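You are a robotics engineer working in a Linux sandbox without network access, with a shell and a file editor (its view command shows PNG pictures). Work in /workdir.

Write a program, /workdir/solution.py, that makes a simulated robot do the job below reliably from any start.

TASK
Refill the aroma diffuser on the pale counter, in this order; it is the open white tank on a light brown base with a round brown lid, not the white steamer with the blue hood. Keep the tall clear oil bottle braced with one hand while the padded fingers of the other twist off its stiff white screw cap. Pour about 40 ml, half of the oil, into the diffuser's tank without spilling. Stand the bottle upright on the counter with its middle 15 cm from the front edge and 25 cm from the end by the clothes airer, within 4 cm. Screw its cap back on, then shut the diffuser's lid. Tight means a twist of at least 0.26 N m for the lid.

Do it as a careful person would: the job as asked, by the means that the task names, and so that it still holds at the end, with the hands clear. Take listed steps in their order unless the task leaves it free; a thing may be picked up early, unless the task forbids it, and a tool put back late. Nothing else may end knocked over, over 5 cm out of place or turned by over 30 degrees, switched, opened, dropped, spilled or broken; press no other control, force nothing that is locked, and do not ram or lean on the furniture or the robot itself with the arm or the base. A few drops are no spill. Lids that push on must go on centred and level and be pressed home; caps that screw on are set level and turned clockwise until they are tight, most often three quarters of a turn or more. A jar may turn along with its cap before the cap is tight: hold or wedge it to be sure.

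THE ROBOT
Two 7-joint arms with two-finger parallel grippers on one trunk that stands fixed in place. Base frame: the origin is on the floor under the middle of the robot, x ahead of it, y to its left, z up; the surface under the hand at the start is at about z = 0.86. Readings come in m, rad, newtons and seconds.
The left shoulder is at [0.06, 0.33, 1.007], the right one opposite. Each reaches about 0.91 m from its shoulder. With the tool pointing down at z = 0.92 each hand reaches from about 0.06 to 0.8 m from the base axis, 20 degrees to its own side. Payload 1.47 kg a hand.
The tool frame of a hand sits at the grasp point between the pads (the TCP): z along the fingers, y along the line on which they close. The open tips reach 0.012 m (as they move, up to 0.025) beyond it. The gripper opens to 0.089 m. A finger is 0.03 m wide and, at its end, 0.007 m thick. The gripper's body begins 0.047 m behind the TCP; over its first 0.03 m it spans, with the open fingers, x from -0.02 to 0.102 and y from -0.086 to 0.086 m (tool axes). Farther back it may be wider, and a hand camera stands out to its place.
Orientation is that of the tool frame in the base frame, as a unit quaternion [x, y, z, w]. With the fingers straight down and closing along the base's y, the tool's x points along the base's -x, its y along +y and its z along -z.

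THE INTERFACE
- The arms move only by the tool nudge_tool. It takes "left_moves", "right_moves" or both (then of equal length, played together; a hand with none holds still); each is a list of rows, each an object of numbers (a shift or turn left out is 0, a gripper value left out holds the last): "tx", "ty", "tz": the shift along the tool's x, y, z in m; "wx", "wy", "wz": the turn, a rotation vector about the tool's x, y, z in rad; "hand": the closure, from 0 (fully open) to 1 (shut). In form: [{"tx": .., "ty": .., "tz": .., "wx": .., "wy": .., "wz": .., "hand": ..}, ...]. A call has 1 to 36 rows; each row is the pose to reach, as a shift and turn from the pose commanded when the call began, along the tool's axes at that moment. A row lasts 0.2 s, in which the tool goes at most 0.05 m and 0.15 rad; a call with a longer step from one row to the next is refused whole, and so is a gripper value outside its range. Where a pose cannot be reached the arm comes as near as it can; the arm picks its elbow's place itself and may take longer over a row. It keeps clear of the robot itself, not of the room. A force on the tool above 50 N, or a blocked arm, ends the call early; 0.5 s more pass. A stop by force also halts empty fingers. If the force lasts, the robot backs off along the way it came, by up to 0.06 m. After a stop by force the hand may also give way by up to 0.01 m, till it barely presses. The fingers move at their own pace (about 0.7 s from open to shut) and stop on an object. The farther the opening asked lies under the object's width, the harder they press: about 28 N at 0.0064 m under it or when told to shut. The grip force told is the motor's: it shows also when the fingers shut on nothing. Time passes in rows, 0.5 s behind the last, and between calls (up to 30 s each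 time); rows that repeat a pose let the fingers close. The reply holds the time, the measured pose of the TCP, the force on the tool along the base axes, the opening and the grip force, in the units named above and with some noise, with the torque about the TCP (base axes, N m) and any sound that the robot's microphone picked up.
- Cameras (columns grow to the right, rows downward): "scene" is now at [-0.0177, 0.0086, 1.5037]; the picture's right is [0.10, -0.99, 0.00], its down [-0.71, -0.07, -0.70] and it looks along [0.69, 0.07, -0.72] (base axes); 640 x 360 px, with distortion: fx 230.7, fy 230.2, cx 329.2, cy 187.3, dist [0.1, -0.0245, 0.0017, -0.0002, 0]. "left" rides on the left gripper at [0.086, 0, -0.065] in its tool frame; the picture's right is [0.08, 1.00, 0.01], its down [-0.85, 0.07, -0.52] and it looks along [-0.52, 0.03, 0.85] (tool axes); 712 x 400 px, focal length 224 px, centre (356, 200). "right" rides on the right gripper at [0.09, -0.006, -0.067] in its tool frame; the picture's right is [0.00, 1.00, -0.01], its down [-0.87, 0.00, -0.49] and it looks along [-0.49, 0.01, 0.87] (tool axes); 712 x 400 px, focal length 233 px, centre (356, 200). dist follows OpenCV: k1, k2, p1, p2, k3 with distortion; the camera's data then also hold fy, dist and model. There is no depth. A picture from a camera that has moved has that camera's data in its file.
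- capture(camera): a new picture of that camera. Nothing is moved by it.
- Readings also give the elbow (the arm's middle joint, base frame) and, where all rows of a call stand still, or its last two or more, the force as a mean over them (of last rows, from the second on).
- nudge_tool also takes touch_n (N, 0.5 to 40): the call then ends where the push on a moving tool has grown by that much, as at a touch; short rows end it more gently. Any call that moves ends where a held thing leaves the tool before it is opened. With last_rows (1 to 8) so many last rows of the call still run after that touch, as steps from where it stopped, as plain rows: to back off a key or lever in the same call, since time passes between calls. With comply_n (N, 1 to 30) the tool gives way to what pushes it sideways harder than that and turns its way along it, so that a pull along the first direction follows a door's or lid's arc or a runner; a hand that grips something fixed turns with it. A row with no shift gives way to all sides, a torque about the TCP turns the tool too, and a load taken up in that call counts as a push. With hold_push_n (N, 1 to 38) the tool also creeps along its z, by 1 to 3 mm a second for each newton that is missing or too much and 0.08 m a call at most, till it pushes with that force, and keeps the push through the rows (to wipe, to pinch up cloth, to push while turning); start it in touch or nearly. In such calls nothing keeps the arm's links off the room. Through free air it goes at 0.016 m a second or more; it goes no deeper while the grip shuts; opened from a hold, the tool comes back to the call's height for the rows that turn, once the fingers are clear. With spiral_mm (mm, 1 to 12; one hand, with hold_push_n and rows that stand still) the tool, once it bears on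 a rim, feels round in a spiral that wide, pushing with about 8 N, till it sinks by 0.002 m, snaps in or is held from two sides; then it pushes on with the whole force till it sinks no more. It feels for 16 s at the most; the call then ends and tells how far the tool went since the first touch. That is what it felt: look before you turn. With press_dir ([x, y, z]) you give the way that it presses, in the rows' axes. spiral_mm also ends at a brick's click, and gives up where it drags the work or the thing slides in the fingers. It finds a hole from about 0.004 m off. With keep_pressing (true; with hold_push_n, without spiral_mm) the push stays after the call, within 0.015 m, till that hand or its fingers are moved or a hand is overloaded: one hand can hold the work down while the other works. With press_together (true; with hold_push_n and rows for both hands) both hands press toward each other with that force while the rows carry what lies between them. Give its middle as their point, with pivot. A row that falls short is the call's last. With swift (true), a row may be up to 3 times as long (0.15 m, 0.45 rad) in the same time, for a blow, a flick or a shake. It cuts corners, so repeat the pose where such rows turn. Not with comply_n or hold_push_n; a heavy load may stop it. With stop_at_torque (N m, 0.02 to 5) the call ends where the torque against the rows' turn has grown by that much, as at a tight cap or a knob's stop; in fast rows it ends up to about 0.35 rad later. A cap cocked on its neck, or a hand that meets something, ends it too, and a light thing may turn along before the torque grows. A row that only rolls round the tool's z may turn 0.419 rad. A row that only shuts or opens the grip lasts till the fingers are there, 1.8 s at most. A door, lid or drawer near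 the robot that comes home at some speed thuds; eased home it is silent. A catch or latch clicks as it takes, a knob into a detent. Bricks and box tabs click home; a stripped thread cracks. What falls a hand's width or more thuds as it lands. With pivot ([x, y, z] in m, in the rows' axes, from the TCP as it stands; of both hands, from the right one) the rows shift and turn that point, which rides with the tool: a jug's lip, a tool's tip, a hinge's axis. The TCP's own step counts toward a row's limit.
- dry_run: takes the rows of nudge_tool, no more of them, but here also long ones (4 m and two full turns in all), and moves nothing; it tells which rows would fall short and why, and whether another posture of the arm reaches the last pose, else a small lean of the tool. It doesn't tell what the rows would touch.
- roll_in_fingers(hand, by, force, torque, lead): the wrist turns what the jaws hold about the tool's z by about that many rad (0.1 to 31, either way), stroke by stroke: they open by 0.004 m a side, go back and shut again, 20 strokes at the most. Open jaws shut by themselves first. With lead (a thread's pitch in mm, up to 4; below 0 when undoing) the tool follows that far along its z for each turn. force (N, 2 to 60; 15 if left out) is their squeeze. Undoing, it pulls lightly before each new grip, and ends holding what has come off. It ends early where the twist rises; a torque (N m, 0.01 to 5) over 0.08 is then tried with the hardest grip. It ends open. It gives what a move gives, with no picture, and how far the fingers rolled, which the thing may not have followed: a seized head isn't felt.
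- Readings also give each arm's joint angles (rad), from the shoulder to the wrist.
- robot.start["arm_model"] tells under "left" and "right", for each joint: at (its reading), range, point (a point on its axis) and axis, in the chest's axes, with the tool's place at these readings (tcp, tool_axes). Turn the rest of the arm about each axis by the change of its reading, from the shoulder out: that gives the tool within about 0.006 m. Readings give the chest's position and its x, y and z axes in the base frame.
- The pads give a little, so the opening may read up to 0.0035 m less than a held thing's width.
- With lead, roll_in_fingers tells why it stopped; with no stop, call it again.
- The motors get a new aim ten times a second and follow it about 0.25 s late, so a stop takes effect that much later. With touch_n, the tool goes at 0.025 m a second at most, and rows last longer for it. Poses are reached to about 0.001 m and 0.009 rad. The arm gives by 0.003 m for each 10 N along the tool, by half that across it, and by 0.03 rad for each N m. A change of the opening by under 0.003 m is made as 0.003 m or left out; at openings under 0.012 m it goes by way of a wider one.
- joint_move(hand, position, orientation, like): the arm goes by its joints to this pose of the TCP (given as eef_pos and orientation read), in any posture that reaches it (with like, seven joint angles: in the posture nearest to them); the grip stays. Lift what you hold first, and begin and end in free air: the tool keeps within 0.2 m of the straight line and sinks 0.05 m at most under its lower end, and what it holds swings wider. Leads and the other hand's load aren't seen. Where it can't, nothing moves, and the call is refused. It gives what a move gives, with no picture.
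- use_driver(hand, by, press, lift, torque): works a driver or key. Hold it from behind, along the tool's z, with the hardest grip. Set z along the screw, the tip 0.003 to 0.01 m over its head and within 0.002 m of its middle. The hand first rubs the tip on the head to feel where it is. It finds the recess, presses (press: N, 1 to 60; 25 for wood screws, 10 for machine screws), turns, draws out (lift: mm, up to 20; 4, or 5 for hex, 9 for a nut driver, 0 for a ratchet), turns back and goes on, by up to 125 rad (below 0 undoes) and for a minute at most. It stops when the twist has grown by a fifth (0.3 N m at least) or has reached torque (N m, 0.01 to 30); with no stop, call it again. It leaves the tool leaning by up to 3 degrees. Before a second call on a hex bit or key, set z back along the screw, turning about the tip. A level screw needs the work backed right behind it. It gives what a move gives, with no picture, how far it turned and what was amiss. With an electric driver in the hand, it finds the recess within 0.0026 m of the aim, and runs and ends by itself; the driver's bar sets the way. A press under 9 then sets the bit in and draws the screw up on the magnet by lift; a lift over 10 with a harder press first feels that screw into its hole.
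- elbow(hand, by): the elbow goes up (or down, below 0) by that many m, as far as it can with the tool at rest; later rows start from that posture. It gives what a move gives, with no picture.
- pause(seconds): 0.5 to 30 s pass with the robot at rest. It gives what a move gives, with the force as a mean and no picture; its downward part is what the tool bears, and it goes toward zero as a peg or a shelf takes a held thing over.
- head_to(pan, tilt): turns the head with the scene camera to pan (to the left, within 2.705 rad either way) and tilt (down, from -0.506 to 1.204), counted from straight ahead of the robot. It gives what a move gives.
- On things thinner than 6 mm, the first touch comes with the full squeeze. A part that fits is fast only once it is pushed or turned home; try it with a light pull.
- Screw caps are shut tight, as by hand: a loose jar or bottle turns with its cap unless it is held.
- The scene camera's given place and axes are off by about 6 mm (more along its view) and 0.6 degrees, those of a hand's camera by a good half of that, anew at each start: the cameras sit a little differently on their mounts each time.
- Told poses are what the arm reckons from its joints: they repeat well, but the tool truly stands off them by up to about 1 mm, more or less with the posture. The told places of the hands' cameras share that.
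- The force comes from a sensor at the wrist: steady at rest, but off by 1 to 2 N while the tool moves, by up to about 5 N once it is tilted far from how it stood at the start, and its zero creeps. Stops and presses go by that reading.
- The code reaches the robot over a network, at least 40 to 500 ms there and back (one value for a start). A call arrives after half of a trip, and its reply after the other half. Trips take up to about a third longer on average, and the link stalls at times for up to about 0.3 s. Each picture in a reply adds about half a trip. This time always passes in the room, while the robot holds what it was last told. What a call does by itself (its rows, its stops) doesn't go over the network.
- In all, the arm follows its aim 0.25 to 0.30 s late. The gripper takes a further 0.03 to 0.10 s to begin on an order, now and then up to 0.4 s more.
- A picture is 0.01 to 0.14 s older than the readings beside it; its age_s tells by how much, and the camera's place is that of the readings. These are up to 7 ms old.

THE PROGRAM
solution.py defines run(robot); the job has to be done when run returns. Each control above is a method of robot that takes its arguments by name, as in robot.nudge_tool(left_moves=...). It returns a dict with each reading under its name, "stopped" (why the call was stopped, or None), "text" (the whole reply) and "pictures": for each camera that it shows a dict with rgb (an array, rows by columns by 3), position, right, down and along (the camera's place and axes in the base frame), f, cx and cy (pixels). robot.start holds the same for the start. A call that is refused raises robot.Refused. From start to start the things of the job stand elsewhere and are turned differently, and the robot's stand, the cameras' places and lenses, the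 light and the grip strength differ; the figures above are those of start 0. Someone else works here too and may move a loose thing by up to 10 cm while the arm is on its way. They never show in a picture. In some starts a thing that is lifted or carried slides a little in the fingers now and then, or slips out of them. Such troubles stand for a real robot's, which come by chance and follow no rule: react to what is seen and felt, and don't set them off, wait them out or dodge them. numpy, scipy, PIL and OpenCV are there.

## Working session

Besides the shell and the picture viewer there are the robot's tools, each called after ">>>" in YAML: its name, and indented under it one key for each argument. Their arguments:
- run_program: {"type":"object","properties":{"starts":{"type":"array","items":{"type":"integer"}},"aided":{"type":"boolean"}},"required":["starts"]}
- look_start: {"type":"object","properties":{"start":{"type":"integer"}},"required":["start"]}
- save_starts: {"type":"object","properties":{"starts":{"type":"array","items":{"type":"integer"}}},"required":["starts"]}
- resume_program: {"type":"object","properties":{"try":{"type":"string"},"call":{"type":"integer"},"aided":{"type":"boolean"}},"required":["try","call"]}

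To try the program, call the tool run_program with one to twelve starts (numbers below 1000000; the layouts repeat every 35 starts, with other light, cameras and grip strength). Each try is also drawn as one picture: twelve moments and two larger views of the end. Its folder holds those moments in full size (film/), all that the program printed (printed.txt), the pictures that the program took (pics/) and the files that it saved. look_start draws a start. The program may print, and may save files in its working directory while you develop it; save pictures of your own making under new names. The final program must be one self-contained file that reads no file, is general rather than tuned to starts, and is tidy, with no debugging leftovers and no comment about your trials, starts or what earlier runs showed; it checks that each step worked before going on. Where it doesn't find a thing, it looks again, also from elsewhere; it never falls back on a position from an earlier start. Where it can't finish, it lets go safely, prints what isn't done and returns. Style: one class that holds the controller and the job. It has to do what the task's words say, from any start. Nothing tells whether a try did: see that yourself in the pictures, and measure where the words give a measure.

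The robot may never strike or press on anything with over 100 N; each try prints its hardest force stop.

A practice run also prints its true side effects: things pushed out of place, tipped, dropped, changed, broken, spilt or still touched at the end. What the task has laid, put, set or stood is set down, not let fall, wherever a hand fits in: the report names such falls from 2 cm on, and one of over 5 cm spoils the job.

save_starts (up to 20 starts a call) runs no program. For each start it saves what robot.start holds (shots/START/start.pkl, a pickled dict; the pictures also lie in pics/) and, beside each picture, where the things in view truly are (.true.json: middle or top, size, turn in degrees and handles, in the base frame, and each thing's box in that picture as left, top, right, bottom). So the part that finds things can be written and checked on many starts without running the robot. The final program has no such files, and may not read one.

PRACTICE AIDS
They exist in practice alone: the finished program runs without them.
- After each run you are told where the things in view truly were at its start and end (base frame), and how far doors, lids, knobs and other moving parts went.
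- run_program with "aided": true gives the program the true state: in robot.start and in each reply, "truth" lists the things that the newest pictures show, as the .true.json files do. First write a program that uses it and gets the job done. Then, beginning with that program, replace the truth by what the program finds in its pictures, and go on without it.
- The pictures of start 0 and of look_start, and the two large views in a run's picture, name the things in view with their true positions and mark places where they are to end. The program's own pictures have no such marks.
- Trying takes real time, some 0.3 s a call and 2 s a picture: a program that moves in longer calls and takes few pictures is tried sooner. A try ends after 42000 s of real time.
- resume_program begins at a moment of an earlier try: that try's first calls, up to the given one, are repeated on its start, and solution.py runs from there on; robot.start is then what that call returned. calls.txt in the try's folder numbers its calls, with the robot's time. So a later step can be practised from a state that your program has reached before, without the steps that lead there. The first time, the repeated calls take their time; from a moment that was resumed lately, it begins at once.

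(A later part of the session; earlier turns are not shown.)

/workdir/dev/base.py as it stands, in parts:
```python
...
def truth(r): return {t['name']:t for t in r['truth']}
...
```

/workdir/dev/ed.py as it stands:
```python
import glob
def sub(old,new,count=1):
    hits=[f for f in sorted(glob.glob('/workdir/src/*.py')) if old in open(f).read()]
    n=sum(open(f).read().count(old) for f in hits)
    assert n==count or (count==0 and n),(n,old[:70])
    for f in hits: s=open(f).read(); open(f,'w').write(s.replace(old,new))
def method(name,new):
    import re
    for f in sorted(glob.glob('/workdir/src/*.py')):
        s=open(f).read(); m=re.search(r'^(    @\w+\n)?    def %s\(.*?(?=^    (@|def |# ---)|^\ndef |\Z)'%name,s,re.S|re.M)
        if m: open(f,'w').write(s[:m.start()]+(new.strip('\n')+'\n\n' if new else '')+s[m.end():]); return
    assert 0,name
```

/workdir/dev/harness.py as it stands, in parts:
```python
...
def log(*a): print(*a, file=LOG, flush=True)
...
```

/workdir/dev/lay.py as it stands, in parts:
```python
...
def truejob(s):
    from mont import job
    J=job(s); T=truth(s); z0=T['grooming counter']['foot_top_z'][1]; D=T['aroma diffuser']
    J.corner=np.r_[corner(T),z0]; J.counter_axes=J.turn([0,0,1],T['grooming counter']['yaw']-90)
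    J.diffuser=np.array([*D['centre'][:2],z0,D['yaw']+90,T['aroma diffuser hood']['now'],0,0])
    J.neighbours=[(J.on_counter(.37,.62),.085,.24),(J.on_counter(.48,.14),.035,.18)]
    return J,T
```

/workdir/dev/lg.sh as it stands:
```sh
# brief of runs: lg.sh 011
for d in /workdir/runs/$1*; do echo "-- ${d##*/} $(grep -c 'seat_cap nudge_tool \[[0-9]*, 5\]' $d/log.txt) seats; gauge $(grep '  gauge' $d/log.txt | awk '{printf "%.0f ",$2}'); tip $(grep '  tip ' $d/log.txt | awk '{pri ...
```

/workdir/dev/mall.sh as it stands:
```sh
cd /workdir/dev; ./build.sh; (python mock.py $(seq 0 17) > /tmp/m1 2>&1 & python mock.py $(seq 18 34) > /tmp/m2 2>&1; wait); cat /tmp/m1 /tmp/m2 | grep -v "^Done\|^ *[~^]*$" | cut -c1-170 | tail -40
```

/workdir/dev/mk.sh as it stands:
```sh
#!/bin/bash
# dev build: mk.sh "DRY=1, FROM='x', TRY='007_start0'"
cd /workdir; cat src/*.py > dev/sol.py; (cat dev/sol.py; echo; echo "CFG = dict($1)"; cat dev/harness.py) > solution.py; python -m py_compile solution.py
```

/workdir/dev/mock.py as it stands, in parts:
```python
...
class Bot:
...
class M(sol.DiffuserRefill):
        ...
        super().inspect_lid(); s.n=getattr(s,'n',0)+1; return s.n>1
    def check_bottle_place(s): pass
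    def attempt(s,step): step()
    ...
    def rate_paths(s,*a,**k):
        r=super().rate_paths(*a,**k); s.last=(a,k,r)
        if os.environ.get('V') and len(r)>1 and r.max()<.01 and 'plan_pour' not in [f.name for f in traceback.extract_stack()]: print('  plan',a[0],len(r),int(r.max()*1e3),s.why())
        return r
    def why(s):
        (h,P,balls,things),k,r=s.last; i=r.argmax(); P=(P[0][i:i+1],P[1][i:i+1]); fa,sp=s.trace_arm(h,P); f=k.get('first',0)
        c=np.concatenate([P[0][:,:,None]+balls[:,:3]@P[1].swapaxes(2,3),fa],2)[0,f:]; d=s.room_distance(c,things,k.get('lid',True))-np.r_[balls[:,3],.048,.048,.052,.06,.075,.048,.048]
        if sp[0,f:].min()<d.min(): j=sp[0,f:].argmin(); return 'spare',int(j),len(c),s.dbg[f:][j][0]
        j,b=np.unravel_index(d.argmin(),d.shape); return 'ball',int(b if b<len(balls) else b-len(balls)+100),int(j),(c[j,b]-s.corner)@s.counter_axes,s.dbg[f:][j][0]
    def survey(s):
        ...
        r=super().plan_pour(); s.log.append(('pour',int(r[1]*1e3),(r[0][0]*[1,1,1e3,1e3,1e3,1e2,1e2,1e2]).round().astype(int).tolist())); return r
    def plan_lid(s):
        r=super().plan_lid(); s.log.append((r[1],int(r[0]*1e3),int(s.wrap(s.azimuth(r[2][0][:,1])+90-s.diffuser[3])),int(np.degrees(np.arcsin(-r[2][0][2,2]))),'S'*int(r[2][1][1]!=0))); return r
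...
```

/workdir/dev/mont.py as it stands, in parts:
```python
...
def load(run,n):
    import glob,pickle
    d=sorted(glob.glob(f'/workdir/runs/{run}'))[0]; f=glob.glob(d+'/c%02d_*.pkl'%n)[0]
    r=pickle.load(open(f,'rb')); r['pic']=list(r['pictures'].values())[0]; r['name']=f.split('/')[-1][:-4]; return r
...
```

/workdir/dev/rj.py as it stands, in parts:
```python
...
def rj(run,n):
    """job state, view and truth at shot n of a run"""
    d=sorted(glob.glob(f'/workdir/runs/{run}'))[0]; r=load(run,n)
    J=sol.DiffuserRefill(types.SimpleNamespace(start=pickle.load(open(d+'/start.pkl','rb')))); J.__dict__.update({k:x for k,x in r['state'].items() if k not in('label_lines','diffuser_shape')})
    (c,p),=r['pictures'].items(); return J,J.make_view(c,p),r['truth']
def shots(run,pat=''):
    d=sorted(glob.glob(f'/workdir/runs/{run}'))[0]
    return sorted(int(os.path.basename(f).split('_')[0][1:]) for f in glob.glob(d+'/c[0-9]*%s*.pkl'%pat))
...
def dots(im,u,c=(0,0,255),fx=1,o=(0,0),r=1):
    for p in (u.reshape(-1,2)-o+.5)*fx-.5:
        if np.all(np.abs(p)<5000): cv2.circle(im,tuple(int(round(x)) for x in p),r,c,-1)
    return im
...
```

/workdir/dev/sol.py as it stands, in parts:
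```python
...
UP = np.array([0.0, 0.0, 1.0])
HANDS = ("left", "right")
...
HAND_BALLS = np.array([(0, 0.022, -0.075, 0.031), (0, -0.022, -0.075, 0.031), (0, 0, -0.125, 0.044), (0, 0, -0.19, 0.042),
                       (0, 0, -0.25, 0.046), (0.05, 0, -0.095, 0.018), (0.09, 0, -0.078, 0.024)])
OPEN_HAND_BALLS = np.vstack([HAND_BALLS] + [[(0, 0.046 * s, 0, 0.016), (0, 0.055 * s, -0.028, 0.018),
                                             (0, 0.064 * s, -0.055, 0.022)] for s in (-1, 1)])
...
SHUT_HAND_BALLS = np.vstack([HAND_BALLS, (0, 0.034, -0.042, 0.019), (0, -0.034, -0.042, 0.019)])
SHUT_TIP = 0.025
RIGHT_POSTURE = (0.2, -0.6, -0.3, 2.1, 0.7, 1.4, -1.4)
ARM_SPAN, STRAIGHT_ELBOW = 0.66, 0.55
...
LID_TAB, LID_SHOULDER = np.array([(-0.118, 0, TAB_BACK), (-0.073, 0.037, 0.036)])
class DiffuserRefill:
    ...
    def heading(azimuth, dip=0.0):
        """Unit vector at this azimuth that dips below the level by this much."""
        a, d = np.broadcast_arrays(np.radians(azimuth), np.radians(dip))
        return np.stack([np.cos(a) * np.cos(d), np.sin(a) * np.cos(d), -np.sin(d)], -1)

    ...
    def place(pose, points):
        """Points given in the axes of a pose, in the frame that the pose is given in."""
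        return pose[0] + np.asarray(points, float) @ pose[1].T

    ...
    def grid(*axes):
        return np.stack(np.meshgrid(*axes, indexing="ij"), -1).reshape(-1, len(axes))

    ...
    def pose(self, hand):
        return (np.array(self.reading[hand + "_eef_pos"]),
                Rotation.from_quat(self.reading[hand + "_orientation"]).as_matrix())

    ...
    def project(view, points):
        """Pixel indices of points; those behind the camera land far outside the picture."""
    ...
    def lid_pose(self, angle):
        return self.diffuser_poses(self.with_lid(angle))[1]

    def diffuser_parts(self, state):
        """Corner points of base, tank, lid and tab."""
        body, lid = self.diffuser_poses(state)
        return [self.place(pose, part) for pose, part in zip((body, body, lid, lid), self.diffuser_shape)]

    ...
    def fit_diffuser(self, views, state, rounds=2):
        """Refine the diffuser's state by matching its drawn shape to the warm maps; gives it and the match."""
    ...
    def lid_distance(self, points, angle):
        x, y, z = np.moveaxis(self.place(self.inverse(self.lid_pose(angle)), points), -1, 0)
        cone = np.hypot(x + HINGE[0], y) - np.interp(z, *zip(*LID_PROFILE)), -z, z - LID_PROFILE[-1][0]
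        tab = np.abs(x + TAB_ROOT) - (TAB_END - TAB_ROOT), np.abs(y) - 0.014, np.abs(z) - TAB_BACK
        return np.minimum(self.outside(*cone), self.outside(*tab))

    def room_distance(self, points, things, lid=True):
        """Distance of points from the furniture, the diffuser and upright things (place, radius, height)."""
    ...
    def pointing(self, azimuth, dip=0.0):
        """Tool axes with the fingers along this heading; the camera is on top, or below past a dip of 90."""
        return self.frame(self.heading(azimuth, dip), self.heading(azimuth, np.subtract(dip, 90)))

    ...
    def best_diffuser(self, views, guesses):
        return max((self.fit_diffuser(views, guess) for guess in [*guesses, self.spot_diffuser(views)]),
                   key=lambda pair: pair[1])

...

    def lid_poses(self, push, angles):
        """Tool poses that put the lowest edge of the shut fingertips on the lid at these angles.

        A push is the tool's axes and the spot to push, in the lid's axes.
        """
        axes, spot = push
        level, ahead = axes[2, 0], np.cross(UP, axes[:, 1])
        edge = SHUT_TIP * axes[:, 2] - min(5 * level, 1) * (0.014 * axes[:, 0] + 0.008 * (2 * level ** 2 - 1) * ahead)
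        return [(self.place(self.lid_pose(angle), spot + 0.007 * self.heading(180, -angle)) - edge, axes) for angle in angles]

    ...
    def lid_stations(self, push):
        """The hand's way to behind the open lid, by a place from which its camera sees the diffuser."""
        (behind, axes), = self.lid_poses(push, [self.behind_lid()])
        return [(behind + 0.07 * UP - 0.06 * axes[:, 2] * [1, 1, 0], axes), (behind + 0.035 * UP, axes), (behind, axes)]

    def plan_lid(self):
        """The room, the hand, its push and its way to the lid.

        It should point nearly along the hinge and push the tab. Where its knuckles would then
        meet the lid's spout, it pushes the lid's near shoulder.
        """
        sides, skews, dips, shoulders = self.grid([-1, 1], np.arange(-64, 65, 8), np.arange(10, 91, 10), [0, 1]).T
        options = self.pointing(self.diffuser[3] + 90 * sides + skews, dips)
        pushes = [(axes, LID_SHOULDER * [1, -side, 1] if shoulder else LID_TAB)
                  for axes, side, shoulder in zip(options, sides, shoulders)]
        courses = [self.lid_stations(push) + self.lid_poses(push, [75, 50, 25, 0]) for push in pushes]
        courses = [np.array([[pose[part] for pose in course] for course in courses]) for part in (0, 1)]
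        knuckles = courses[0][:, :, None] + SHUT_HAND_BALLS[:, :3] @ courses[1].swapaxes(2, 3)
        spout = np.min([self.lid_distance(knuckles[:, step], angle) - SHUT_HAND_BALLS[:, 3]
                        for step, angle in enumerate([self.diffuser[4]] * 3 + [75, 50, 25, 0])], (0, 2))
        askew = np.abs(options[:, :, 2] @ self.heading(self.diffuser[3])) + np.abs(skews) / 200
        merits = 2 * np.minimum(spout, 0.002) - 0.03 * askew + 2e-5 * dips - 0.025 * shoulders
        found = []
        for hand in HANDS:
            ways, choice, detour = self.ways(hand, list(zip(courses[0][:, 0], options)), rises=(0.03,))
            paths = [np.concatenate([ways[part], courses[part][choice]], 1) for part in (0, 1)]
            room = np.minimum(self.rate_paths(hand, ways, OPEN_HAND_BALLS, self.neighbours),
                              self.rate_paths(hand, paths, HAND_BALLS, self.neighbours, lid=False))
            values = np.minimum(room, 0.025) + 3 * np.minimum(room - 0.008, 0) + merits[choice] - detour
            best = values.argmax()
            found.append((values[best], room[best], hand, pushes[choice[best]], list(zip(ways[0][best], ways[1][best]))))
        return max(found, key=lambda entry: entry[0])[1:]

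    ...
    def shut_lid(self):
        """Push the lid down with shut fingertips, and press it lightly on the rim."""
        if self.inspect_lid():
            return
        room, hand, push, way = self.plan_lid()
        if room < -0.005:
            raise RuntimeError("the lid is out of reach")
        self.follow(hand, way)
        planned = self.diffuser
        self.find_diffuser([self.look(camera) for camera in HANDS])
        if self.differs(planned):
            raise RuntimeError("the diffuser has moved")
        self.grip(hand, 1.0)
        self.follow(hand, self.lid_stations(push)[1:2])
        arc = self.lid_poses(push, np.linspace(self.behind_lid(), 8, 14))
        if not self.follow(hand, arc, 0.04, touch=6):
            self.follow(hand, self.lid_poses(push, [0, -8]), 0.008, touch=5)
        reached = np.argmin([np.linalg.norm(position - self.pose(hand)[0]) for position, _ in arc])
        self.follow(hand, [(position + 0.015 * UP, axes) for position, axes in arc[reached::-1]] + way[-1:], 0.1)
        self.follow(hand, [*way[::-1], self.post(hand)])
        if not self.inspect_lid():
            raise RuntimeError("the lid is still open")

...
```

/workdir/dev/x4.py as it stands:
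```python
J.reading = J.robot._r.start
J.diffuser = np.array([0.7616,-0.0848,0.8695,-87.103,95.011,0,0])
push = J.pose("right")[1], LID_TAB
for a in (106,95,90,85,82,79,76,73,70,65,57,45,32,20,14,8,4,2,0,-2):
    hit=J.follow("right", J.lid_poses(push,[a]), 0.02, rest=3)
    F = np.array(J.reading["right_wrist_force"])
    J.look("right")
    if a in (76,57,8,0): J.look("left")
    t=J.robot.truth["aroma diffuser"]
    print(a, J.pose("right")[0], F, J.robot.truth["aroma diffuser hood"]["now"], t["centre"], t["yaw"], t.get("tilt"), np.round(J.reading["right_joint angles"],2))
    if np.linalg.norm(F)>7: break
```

View /tmp/a.png

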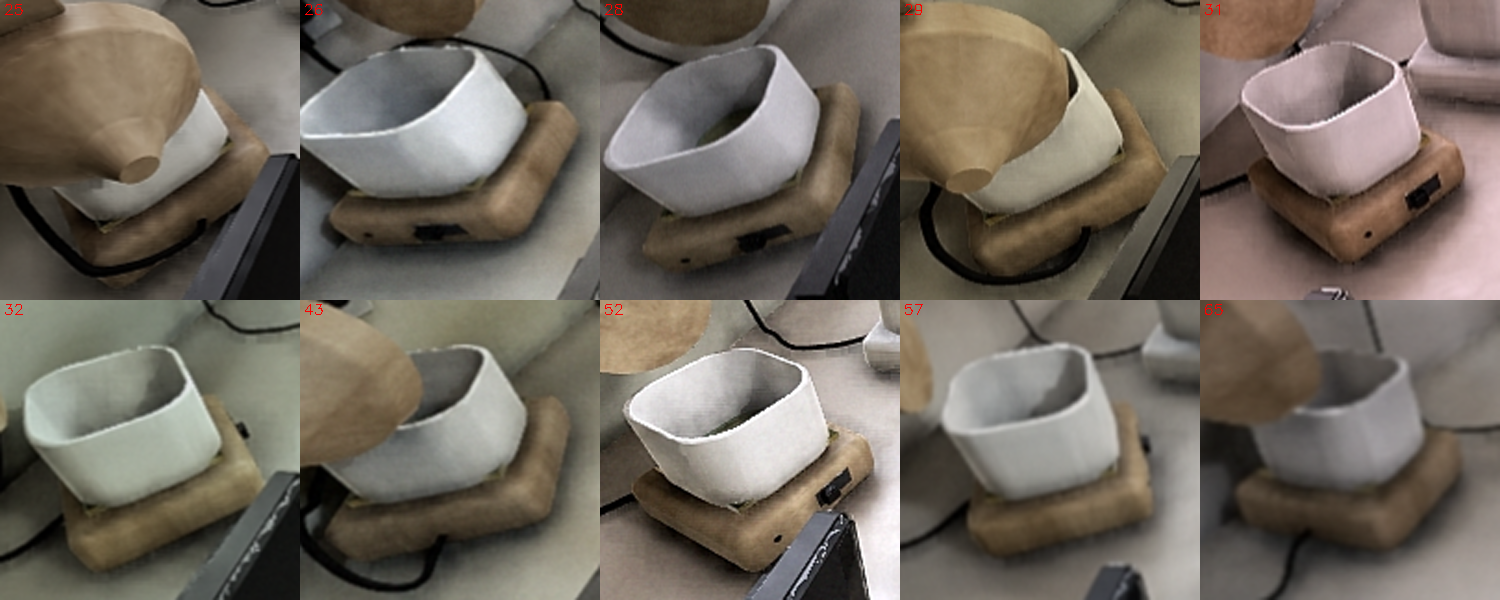

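```bash
cd /workdir/dev; python - <<'E'
from ed import *
method("lid_poses",'''
    def lid_push(self, side, skew, dip, on_shoulder):
        """The tool's axes, the spot to push in the lid's axes, and where the edge of the shut fingertips meets it."""
        axes = self.pointing(self.diffuser[3] + 90 * side + skew, dip)
        if on_shoulder:
            return axes, LID_SHOULDER * [1, -side, 1], axes @ [np.copysign(TIP_HALF, dip - 45), 0, SHUT_TIP]
        level, ahead = axes[2, 0], np.cross(UP, axes[:, 1])
        lowest = min(5 * level, 1) * (TIP_HALF * axes[:, 0] + 0.008 * (2 * level ** 2 - 1) * ahead)
        return axes, LID_TAB, SHUT_TIP * axes[:, 2] - lowest

    def lid_poses(self, push, angles):
        axes, spot, edge = push
        return [(self.place(self.lid_pose(angle), spot + 0.007 * self.heading(180, -angle)) - edge, axes) for angle in angles]
''')
method("plan_lid",'''
    def plan_lid(self):
        """The room, the hand, its push and its way to the lid.

        It should point nearly along the hinge and push the tab. Where its knuckles would then
        meet the lid's spout, it pushes the lid's near shoulder.
        """
        options = self.grid([-1, 1], np.arange(-64, 65, 8), np.arange(10, 91, 10), [0, 1])
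        pushes, angles = [self.lid_push(*option) for option in options], [75, 50, 25, 0]
        courses = [self.lid_stations(push) + self.lid_poses(push, angles) for push in pushes]
        positions, axes = (np.array([[pose[part] for pose in course] for course in courses]) for part in (0, 1))
        centres = positions[:, :, None] + SHUT_HAND_BALLS[:, :3] @ axes.swapaxes(2, 3)
        spout = np.min([self.lid_distance(centres[:, step], angle) - SHUT_HAND_BALLS[:, 3]
                        for step, angle in enumerate([self.diffuser[4]] * 3 + angles)], (0, 2))
        askew = np.abs(axes[:, 0, :, 2] @ self.heading(self.diffuser[3]))
        merits = 2 * np.minimum(spout, 0.002) - 0.03 * askew + np.abs(options) @ [0, -1.5e-4, 2e-5, -0.025]
        found = []
        for hand in HANDS:
            ways, choice, detour = self.ways(hand, [course[0] for course in courses], rises=(0.03,))
            paths = [np.concatenate(parts, 1) for parts in zip(ways, (positions[choice], axes[choice]))]
            room = np.minimum(self.rate_paths(hand, ways, OPEN_HAND_BALLS, self.neighbours),
                              self.rate_paths(hand, paths, HAND_BALLS, self.neighbours, lid=False))
            values = np.minimum(room, 0.025) + 3 * np.minimum(room - 0.008, 0) + merits[choice] - detour
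            best = values.argmax()
            found.append((values[best], room[best], hand, pushes[choice[best]], list(zip(ways[0][best], ways[1][best]))))
        return max(found, key=lambda entry: entry[0])[1:]
''')
sub("SHUT_TIP = 0.025\n","SHUT_TIP, TIP_HALF = 0.025, 0.014\n")
sub("self.lid_poses(push, [0, -8])","self.lid_poses(push, [0, -4])")
E
sed -i 's/def check_bottle_place(s): pass/def check_bottle_place(s): pass/' mock.py; bash mall.sh | cut -c1-150 | awk '{print $1,$2,$3$4$5$6$7$8$9,substr($10,index($10,"pour"))}' | grep "'S'\|-[0-9]*\] \|Err\|no room\|reach"; cat /tmp/m1 /tmp/m2 | grep -c Done; ./mk.sh "DRY=1"
```

```text
19 201 [59,18,59,21,4,59,-156] pour',21,[-12,-90,42,0,12,0,0,0]),('right',20,82,40,'')]
22 197 [59,18,59,19,4,59,4] pour',19,[-13,-89,45,0,12,0,0,0]),('left',31,-90,40,'S')]
34 193 [59,18,59,17,4,55,4] pour',17,[-46,35,100,0,12,0,0,0]),('left',20,90,50,'S')]
32
```

>>> run_program:
  starts: [65,100,92,104]
  aided: true

```text
start 65: the program ran to its end; ended at 239 s after 104 calls; force stops 0; side effects: none; picture: runs/022_start65/film.png
truly, at the start (base frame, m): diffuser oil bottle middle [0.447, -0.173, 0.97], turned 74.0 degrees; aroma diffuser middle [0.728, -0.211, 0.921], turned -1.0 degrees; grooming counter middle [0.44, -1.122, 0.846], turned 86.0 degrees; aroma diffuser hood middle [0.729, -0.128, 1.034], turned to 95.0 degrees (shut 0.0, open 95.0); lid middle [0.447, -0.173, 1.065], turned 74.0 degrees; face steamer hood middle [0.555, -0.348, 1.034], turned to -0.0 degrees (shut 0.0, open 95.0); comb middle [0.513, 0.169, 0.866], turned 111.0 degrees; white hand cream pump bottle pump middle [0.716, 0.134, 1.031], slid to -0.0 (shut 0.0, open 0.014); nail polish bottle middle [0.265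, -0.441, 0.899], turned -78.0 degrees; face steamer switch middle [0.486, -0.351, 0.889], slid to 0.0 (shut 0.0, open 0.014); hand cream pump bottle middle [0.72, 0.13, 0.934], turned -137.0 degrees
truly, at the end (base frame, m): diffuser oil bottle middle [0.362, 0.028, 0.97], turned 96.0 degrees; aroma diffuser middle [0.728, -0.211, 0.921], turned -1.0 degrees; grooming counter middle [0.44, -1.122, 0.846], turned 86.0 degrees; aroma diffuser hood middle [0.728, -0.212, 1.002], turned to -0.0 degrees (shut 0.0, open 95.0); lid middle [0.362, 0.028, 1.065], turned 167.0 degrees; face steamer hood middle [0.555, -0.348, 1.034], turned to -0.0 degrees (shut 0.0, open 95.0); comb middle [0.513, 0.169, 0.866], turned 111.0 degrees; nail polish bottle middle [0.265, -0.441, 0.899], turned -78.0 degrees; face steamer switch middle [0.486, -0.351, 0.889], slid to 0.0 (shut 0.0, open 0.014); white hand cream pump bottle pump middle [0.716, 0.134, 1.031], slid to -0.0 (shut 0.0, open 0.014); nail tip holder middle [0.378, -0.521, 0.872], turned -77.0 degrees; face steamer middle [0.556, -0.348, 0.921], turned -94.0 degrees; nail tip holder middle [0.3, -0.561, 0.872], turned -86.0 degrees; hand cream pump bottle middle [0.72, 0.13, 0.934], turned -137.0 degrees; nail lamp middle [0.516, -0.626, 0.907], turned -94.0 degrees; travel lavender oil bottle middle [0.688, 0.171, 1.442], turned -124.0 degrees
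truly, parts that move: aroma diffuser hood turns from 0 (shut) to 95 (open) degrees: 95 at the start, -0 to 95 on the way, -0 at the end; face steamer hood turns from 0 (shut) to 95 (open) degrees: -0 at the start, -0 to -0 on the way, -0 at the end; white hand cream pump bottle pump slides from 0 (shut) to 14 (open) mm: -0 at the start, -0 to -0 on the way, -0 at the end; face steamer switch slides from 0 (shut) to 14 (open) mm: 0 at the start, 0 to 0 on the way, 0 at the end; nail lamp timer button slides from 0 (shut) to 3 (open) mm: -0 at the start, -0 to -0 on the way, -0 at the end; aroma diffuser switch slides from 0 (shut) to 14 (open) mm: 0 at the start, 0 to 0 on the way, 0 at the end
Done; about 40 ml of oil are left in the bottle.
calls 104 t 237.9

start 100: the program ran to its end; ended at 239 s after 100 calls; force stops 0; side effects: none; picture: runs/022_start100/film.png
truly, at the start (base frame, m): diffuser oil bottle middle [0.447, -0.173, 0.97], turned 74.0 degrees; aroma diffuser middle [0.728, -0.211, 0.921], turned -1.0 degrees; grooming counter middle [0.44, -1.122, 0.846], turned 86.0 degrees; aroma diffuser hood middle [0.729, -0.128, 1.034], turned to 95.0 degrees (shut 0.0, open 95.0); lid middle [0.447, -0.173, 1.065], turned 74.0 degrees; face steamer hood middle [0.555, -0.348, 1.034], turned to -0.0 degrees (shut 0.0, open 95.0); nail polish bottle middle [0.265, -0.441, 0.899], turned -78.0 degrees; face steamer switch middle [0.486, -0.351, 0.889], slid to 0.0 (shut 0.0, open 0.014); white hand cream pump bottle pump middle [0.716, 0.134, 1.031], slid to -0.0 (shut 0.0, open 0.014); face steamer middle [0.556, -0.348, 0.921], turned -94.0 degrees
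truly, at the end (base frame, m): diffuser oil bottle middle [0.357, 0.028, 0.97], turned 90.0 degrees; aroma diffuser middle [0.728, -0.211, 0.921], turned -1.0 degrees; grooming counter middle [0.44, -1.122, 0.846], turned 86.0 degrees; aroma diffuser hood middle [0.728, -0.212, 1.002], turned to -0.0 degrees (shut 0.0, open 95.0); lid middle [0.357, 0.028, 1.065], turned 38.0 degrees; face steamer hood middle [0.555, -0.348, 1.034], turned to -0.0 degrees (shut 0.0, open 95.0); comb middle [0.513, 0.169, 0.866], turned 111.0 degrees; nail polish bottle middle [0.265, -0.441, 0.899], turned -78.0 degrees; face steamer switch middle [0.486, -0.351, 0.889], slid to 0.0 (shut 0.0, open 0.014); white hand cream pump bottle pump middle [0.716, 0.134, 1.031], slid to -0.0 (shut 0.0, open 0.014); face steamer middle [0.556, -0.348, 0.921], turned -94.0 degrees; nail tip holder middle [0.378, -0.521, 0.872], turned -77.0 degrees; nail tip holder middle [0.3, -0.561, 0.872], turned -86.0 degrees; hand cream pump bottle middle [0.72, 0.13, 0.934], turned -137.0 degrees; nail lamp middle [0.516, -0.626, 0.907], turned -94.0 degrees
truly, parts that move: aroma diffuser hood turns from 0 (shut) to 95 (open) degrees: 95 at the start, -0 to 95 on the way, -0 at the end; face steamer hood turns from 0 (shut) to 95 (open) degrees: -0 at the start, -0 to -0 on the way, -0 at the end; face steamer switch slides from 0 (shut) to 14 (open) mm: 0 at the start, 0 to 0 on the way, 0 at the end; white hand cream pump bottle pump slides from 0 (shut) to 14 (open) mm: -0 at the start, -0 to -0 on the way, -0 at the end; nail lamp timer button slides from 0 (shut) to 3 (open) mm: -0 at the start, -0 to -0 on the way, -0 at the end; aroma diffuser switch slides from 0 (shut) to 14 (open) mm: 0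 at the start, 0 to 0 on the way, 0 at the end
Done; about 40 ml of oil are left in the bottle.
calls 100 t 238.0

start 92: the program ran to its end; ended at 219 s after 94 calls; force stops 0; side effects: none; picture: runs/022_start92/film.png
truly, at the start (base frame, m): diffuser oil bottle middle [0.436, 0.026, 0.974], turned 0.0 degrees; aroma diffuser middle [0.624, -0.01, 0.925], turned -63.0 degrees; grooming counter middle [0.497, -1.017, 0.85], turned 90.0 degrees; aroma diffuser hood middle [0.698, 0.028, 1.038], turned to 95.0 degrees (shut 0.0, open 95.0); lid middle [0.436, 0.026, 1.069], turned 55.0 degrees; day cream pump bottle middle [0.66, 0.15, 1.47], turned -105.0 degrees; face toner bottle middle [0.65, 0.229, 1.481], turned -95.0 degrees; face steamer hood middle [0.554, -0.237, 1.038], turned to -0.0 degrees (shut 0.0, open 95.0); white hand cream pump bottle pump middle [0.659, 0.24, 1.035], slid to -0.0 (shut 0.0, open 0.014); comb middle [0.452, 0.264, 0.869], turned -159.0 degrees
truly, at the end (base frame, m): diffuser oil bottle middle [0.335, 0.131, 0.974], turned 5.0 degrees; aroma diffuser middle [0.624, -0.01, 0.925], turned -63.0 degrees; grooming counter middle [0.497, -1.017, 0.85], turned 90.0 degrees; aroma diffuser hood middle [0.623, -0.01, 1.006], turned to -0.0 degrees (shut 0.0, open 95.0); lid middle [0.335, 0.131, 1.069], turned -33.0 degrees; face steamer hood middle [0.554, -0.237, 1.038], turned to -0.0 degrees (shut 0.0, open 95.0); comb middle [0.452, 0.264, 0.869], turned -159.0 degrees; nail polish bottle middle [0.293, -0.35, 0.903], turned -142.0 degrees; face steamer switch middle [0.486, -0.245, 0.893], slid to 0.0 (shut 0.0, open 0.014); white hand cream pump bottle pump middle [0.659, 0.24, 1.035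], slid to -0.0 (shut 0.0, open 0.014); face steamer middle [0.554, -0.237, 0.925], turned -90.0 degrees; hand cream pump bottle middle [0.665, 0.242, 0.938], turned -70.0 degrees; nail tip holder middle [0.315, -0.468, 0.876], turned -82.0 degrees; nail tip holder middle [0.376, -0.523, 0.876], turned -101.0 degrees; aroma diffuser switch middle [0.566, -0.048, 0.893], slid to 0.0 (shut 0.0, open 0.014); nail lamp middle [0.535, -0.517, 0.911], turned -90.0 degrees
truly, parts that move: aroma diffuser hood turns from 0 (shut) to 95 (open) degrees: 95 at the start, -0 to 95 on the way, -0 at the end; face steamer hood turns from 0 (shut) to 95 (open) degrees: -0 at the start, -0 to -0 on the way, -0 at the end; white hand cream pump bottle pump slides from 0 (shut) to 14 (open) mm: -0 at the start, -0 to -0 on the way, -0 at the end; face steamer switch slides from 0 (shut) to 14 (open) mm: 0 at the start, 0 to 0 on the way, 0 at the end; nail lamp timer button slides from 0 (shut) to 3 (open) mm: -0 at the start, -0 to -0 on the way, -0 at the end; aroma diffuser switch slides from 0 (shut) to 14 (open) mm: 0 at the start, 0 to 0 on the way, 0 at the end
Done; about 40 ml of oil are left in the bottle.
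calls 94 t 216.8

start 104: the program ran to its end; ended at 196 s after 89 calls; force stops 0; side effects: none; picture: runs/022_start104/film.png
truly, at the start (base frame, m): diffuser oil bottle middle [0.483, -0.016, 0.972], turned -63.0 degrees; aroma diffuser middle [0.783, 0.047, 0.923], turned 112.0 degrees; grooming counter middle [0.514, -1.023, 0.848], turned 88.0 degrees; aroma diffuser hood middle [0.705, 0.016, 1.036], turned to 95.0 degrees (shut 0.0, open 95.0); lid middle [0.483, -0.016, 1.068], turned 21.0 degrees; face steamer hood middle [0.603, -0.246, 1.036], turned to -0.0 degrees (shut 0.0, open 95.0)
truly, at the end (base frame, m): diffuser oil bottle middle [0.399, 0.132, 0.972], turned -90.0 degrees; aroma diffuser middle [0.783, 0.047, 0.923], turned 112.0 degrees; grooming counter middle [0.514, -1.023, 0.848], turned 88.0 degrees; aroma diffuser hood middle [0.784, 0.047, 1.004], turned to -0.0 degrees (shut 0.0, open 95.0); lid middle [0.399, 0.132, 1.067], turned -74.0 degrees; face steamer hood middle [0.603, -0.246, 1.036], turned to -0.0 degrees (shut 0.0, open 95.0); comb middle [0.533, 0.194, 0.867], turned 111.0 degrees; face steamer switch middle [0.534, -0.251, 0.891], slid to 0.0 (shut 0.0, open 0.014); nail polish bottle middle [0.319, -0.367, 0.901], turned -81.0 degrees; white hand cream pump bottle pump middle [0.743, 0.237, 1.033], slid to -0.0 (shut 0.0, open 0.014); face steamer middle [0.603, -0.246, 0.923], turned -92.0 degrees; nail tip holder middle [0.429, -0.452, 0.874], turned -108.0 degrees; nail tip holder middle [0.354, -0.467, 0.874], turned -84.0 degrees; hand cream pump bottle middle [0.747, 0.233, 0.936], turned -138.0 degrees; nail lamp timer button middle [0.531, -0.573, 0.955], slid to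 -0.0 (shut 0.0, open 0.003); nail lamp middle [0.572, -0.525, 0.909], turned -92.0 degrees
truly, parts that move: aroma diffuser hood turns from 0 (shut) to 95 (open) degrees: 95 at the start, -0 to 95 on the way, -0 at the end; face steamer hood turns from 0 (shut) to 95 (open) degrees: -0 at the start, -0 to -0 on the way, -0 at the end; face steamer switch slides from 0 (shut) to 14 (open) mm: 0 at the start, 0 to 0 on the way, 0 at the end; nail lamp timer button slides from 0 (shut) to 3 (open) mm: -0 at the start, -0 to -0 on the way, -0 at the end; white hand cream pump bottle pump slides from 0 (shut) to 14 (open) mm: -0 at the start, -0 to -0 on the way, -0 at the end
Done; about 40 ml of oil are left in the bottle.
calls 89 t 194.2
```

```bash
cd /workdir/dev; cp sol.py ../solution.py; bash lg.sh 022 | cut -c1-200; for s in 65 100 92 104; do sed -n '/lid plan/,$p' ../runs/022_start$s/log.txt | grep "lid plan\|, [56]\]" | cut -c1-130; done; python - <<'E'
# has any loose thing ever been displaced by someone else? compare truth over the shots of each run
from rj import *
import collections
for d in sorted(glob.glob('/workdir/runs/0[012]*_start*')):
    run=os.path.basename(d); first={}; ev={}
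    try: ns=shots(run)
    except: continue
    for n in ns:
        try: r=load(run,n)
        except: continue
        if not isinstance(r.get('truth'),dict): continue
        for k,t in r['truth'].items():
            if 'centre' not in t or 'hood' in k or 'cord' in k or 'holder' in k: continue
            c=np.array(t['centre']); f=first.setdefault(k,c)
            if k in('lid','diffuser oil bottle') and n>7: continue
            if np.linalg.norm(c-f)>.012 and k not in ev: ev[k]=(n,(c-f).round(3).tolist())
    if ev: print(run,ev)
E
```

```text
-- 022_start100 1 seats; gauge 80 80 81 80 81 81 ; tip 104.9 ; rolls -7.9 6.4 ; 1 alarms; calls 100 t 238.0
-- 022_start104 1 seats; gauge 81 81 80 80 ; tip 104.9 ; rolls -4.0 4.6 ; 0 alarms; calls 89 t 194.2
-- 022_start65 1 seats; gauge 76 76 77 77 77 77 ; tip 104.9 ; rolls -7.9 4.6 ; 1 alarms; calls 104 t 237.9
-- 022_start92 2 seats; gauge 82 82 80 80 ; tip 104.9 ; rolls -4.2 4.5 ; 0 alarms; calls 94 t 216.8
   lid plan (np.float64(0.024427740838332976), 'right') [ 0.448 -0.222 -0.866] [-0.073  0.037  0.036]
#94 t224.2 shut_lid nudge_tool [28, 6] p[ 0.667 -0.221  1.04 ] w0.0 F[-0.2 -0.1  0.5]  ['heard: thud']
#95 t228.1 shut_lid nudge_tool [16, 5] p[ 0.667 -0.23   1.023] w0.0 F[-1.4  0.2  2.4]  
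   lid plan (np.float64(0.0243615924333659), 'right') [ 0.448 -0.222 -0.866] [-0.073  0.037  0.036]
#90 t224.2 shut_lid nudge_tool [28, 6] p[ 0.67  -0.222  1.04 ] w0.0 F[-0.6 -0.3 -1. ]  ['heard: thud']
#91 t228.2 shut_lid nudge_tool [16, 5] p[ 0.669 -0.23   1.024] w0.0 F[-2.2 -0.3  2.8]  
   lid plan (np.float64(0.026284132418214354), 'left') [ 0.657 -0.394 -0.643] [-0.118  0.     0.007]
#83 t196.9 shut_lid nudge_tool [19, 6] p[0.628 0.001 1.123] w0.0 F[ 0.3 -0.1  1.2]  
#84 t203.0 shut_lid nudge_tool [19, 6] p[ 0.557 -0.035  1.034] w0.0 F[0.4 0.2 0.8]  ['heard: thud']
#85 t206.9 shut_lid nudge_tool [21, 5] p[ 0.554 -0.036  1.017] w0.0 F[0.5 0.  1.5] stopped in row 16 (left hand): the force on the
   lid plan (np.float64(0.022956093453904286), 'left') [ 0.227 -0.601 -0.766] [-0.073 -0.037  0.036]
#79 t181.9 shut_lid nudge_tool [28, 6] p[0.777 0.115 1.038] w0.0 F[-0.5 -0.2 -0.5]  ['heard: thud']
#80 t185.7 shut_lid nudge_tool [16, 5] p[0.785 0.118 1.02 ] w0.0 F[-0.1 -0.2 -0.4]  
008_start5 {'travel lavender oil bottle': (102, [0.037, -0.053, 0.0]), 'face toner bottle': (104, [-0.052, 0.003, 0.0])}
011_start7 {'day cream pump bottle': (40, [0.064, 0.002, 0.0])}
013_start13 {'travel lavender oil bottle': (47, [0.015, 0.053, 0.0])}
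```

```bash
cd /workdir/dev; grep -B8 ALARM ../runs/022_start65/log.txt | grep "shot\|nudge" | cut -c1-100; cat > t31.py <<'E'
from rj import *
ims=[]
for run in ('022_start65','022_start100'):
    ns=shots(run,'scene_diffuser_seems')
    for n in ns:
        J,v,T=rj(run,n); _,w,_=rj(run,n+1); views=[v,w]
        state,match=J.best_diffuser(views,[J.diffuser]); print(run,n,(state-J.diffuser)[:5],'%.2f %.2f'%(match,J.fit_diffuser(views,J.diffuser,0)[1]))
        if n==ns[2] and run.endswith('65'):
            for x in views:
                im=cv2.cvtColor(x['rgb'],cv2.COLOR_RGB2BGR).copy(); dots(im,J.project(x,np.vstack(J.diffuser_parts(state)))); ims.append(cv2.resize(im,(712,400)))
cv2.imwrite('/tmp/a.png',np.hstack(ims))
E
python t31.py
```

```text
#44 t102.7 pour_oil/visit_tank/carry nudge_tool [9] p[ 0.566 -0.199  1.051] w64.0 F[ 0.1  0.9 -0.7] 
   shot 22
   shot 23
   shot 24
022_start65 17 [-0.004  0.005  0.004  0.924 -5.847] 0.75 0.72
022_start65 20 [ -0.055   0.04    0.004 -22.878 -24.71 ] 0.49 0.40
022_start65 23 [   0.002    0.007    0.005 -178.393  -10.436] 0.46 0.21
022_start100 17 [-0.001 -0.003  0.002 -0.143  0.464] 0.69 0.68Traceback (most recent call last):
  File "/workdir/dev/t31.py", line 8, in <module>
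    if n==ns[2] and run.endswith('65'):
          ~~^^^
IndexError: list index out of range
```

View /tmp/a.png

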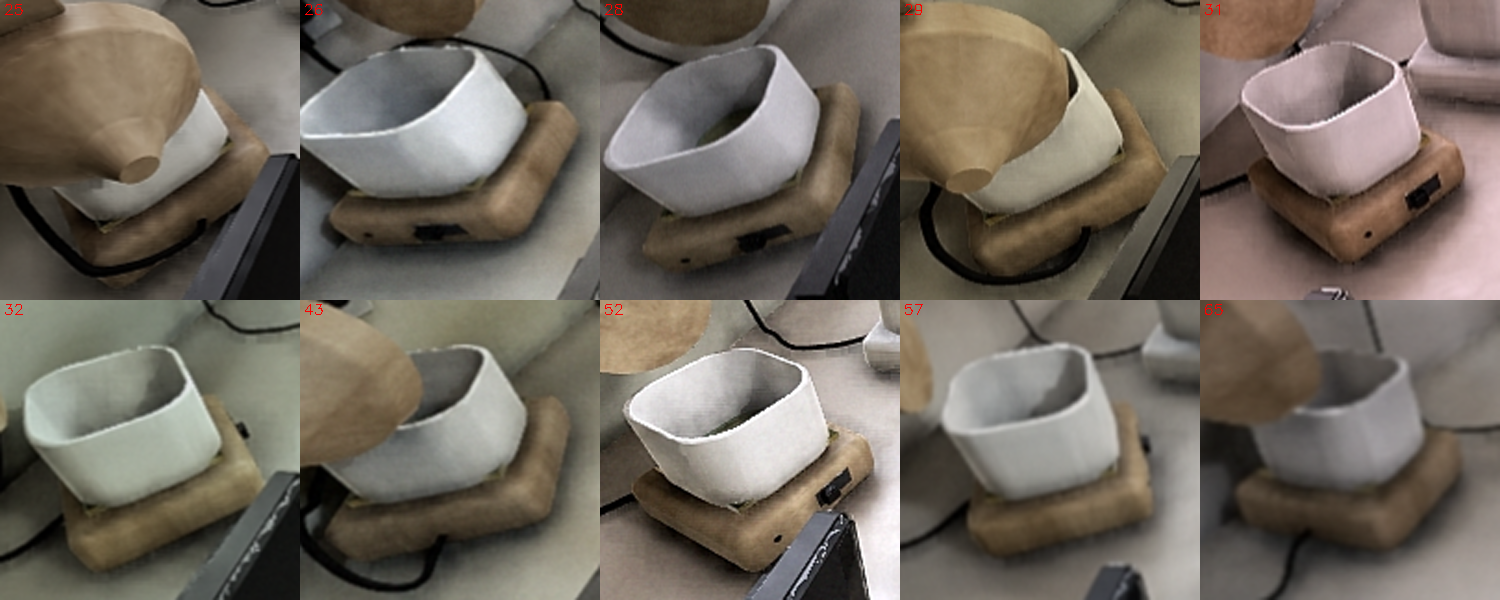

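```bash
cd /workdir/dev; cat > mock2.py <<'E'
from mock import *
import io,contextlib
what=sys.argv[1]; seed=int(sys.argv[2])
for n in [int(a) for a in sys.argv[3:]] or range(35):
    if not truth(n): continue
    rng=np.random.default_rng([seed,n])
    K,T=truejob(n); b=Bot(K.robot.start); J=b.J=M(b); J.log=[]; b.nb=list(K.neighbours)
    for k in('corner','counter_axes','diffuser','neighbours'): setattr(J,k,getattr(K,k))
    foot=np.array(T['diffuser oil bottle']['centre'])-[0,0,.1065]; yaw=T['diffuser oil bottle']['yaw']; D=J.diffuser.copy()
    for _ in range(200):
        d=J.heading(rng.uniform(0,360))*rng.uniform(.05,.1)
        if what=='b':
            if J.room_distance((foot+d+.06*UP)[None],J.neighbours)[0]>.055 and J.room_distance((foot+d+.17*UP)[None],J.neighbours)[0]>.03: foot=foot+d; yaw+=rng.uniform(-20,20); break
        else:
            J.diffuser=D+np.r_[d,rng.uniform(-15,15),0,0,0]; P=np.vstack(J.diffuser_parts(J.diffuser))
            if ((P-J.corner)@J.counter_axes)[:,0].max()<.59 and min(np.linalg.norm((P-p)[:,:2],axis=1).min()-r for p,r,_ in J.neighbours+[(foot,.05,0)])>.01: break
    J.bot=foot,yaw; ok=True
    try:
        with contextlib.redirect_stdout(sys.stdout if os.environ.get('V') else io.StringIO()): J.run()
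    except RuntimeError as e: J.log.append(str(e)); ok=False
    if not ok or min(b.worst.values())<0: print(what,seed,n,d[:2],'Rdist %.2f'%np.linalg.norm(foot[:2]-[.06,-.33]),list(b.worst.values()),str(J.log).replace(' ','')[-130:])
print('end')
E
(python mock2.py b 1 > /tmp/o1 2>&1 & python mock2.py b 2 > /tmp/o2 2>&1; wait); cat /tmp/o1 /tmp/o2;(python mock2.py d 1 > /tmp/o1 2>&1 & python mock2.py d 2 > /tmp/o2 2>&1; wait); cat /tmp/o1 /tmp/o2
```

```text
b 1 9 [-0.03 -0.07] Rdist 0.44 [59, 18, 59, 19, 4, 52, -2] [('pour',20,[-16,-71,42,0,12,0,0,0]),('right',27,90,50,'')]
b 1 33 [ 0.03 -0.06] Rdist 0.48 [59, 16, 22, -2, 4, 29, 4] [('pour',20,[-49,1,42,0,12,0,1,2]),('left',42,90,50,'')]
end
b 2 0 [-0.    0.06] Rdist 0.47 [59, 18, 59, 21, 4, 59, -25] [('pour',21,[-14,-90,42,0,12,0,0,0]),('right',26,90,20,'')]
b 2 1 [0.03 0.09] Rdist 0.63 [59] ['therighthandhasnoroomtomove']
b 2 14 [0.09 0.  ] Rdist 0.66 [59] ['therighthandhasnoroomtomove']
b 2 17 [-0.05 -0.08] Rdist 0.48 [59, 18, 57, 21, 4, 27, -91] [('pour',22,[-9,-90,42,0,12,0,0,0]),('right',42,66,29,'')]
end
d 1 7 [-0.05  0.06] Rdist 0.52 [59, 18, 59, 19, 4] [('reset',[-4.0,-0.0],-38),('pour',20,[25,-8,42,0,13,0,0,0]),'therighthandhasnoroomtomove']
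d 1 18 [ 0.04 -0.04] Rdist 0.54 [59, 13, 59, -2, 4, 57, 3] [('pour',9,[-100,36,44,0,14,-13,-3,12]),('right',8,-98,40,'')]
d 1 33 [ 0.03 -0.06] Rdist 0.47 [59, 18, 58, 21, 4, 59, -113] [('pour',20,[-58,3,42,0,12,0,0,0]),('left',28,90,59,'')]
end
d 2 6 [-0.04  0.05] Rdist 0.46 [59, 18, 55, 20, 4, 59, -3] [('pour',22,[-28,0,42,0,12,0,0,0]),('left',6,90,59,'')]
d 2 18 [0.07 0.01] Rdist 0.54 [59, 13, 59, 15] [('pour',-5,[-98,50,56,0,12,5,-8,11]),'thereisnoroomtopour']
d 2 20 [-0.03  0.09] Rdist 0.51 [59, 18, 30, 20, 4, 36, -146] [('reset',[-4.0,0.0],27),('pour',20,[-30,-90,42,0,12,0,0,0]),('left',41,90,59,'')]
d 2 24 [-0.06  0.05] Rdist 0.51 [59, 16, 42, 17, 4, 49, -35] [('pour',20,[29,-90,43,0,12,0,0,0]),('left',25,-90,59,'')]
d 2 33 [-0.03  0.07] Rdist 0.47 [59, 14, 21, 7, 4, 28, -42] [('pour',20,[-33,-90,42,0,12,-2,3,1]),('left',23,90,70,'')]
end
```

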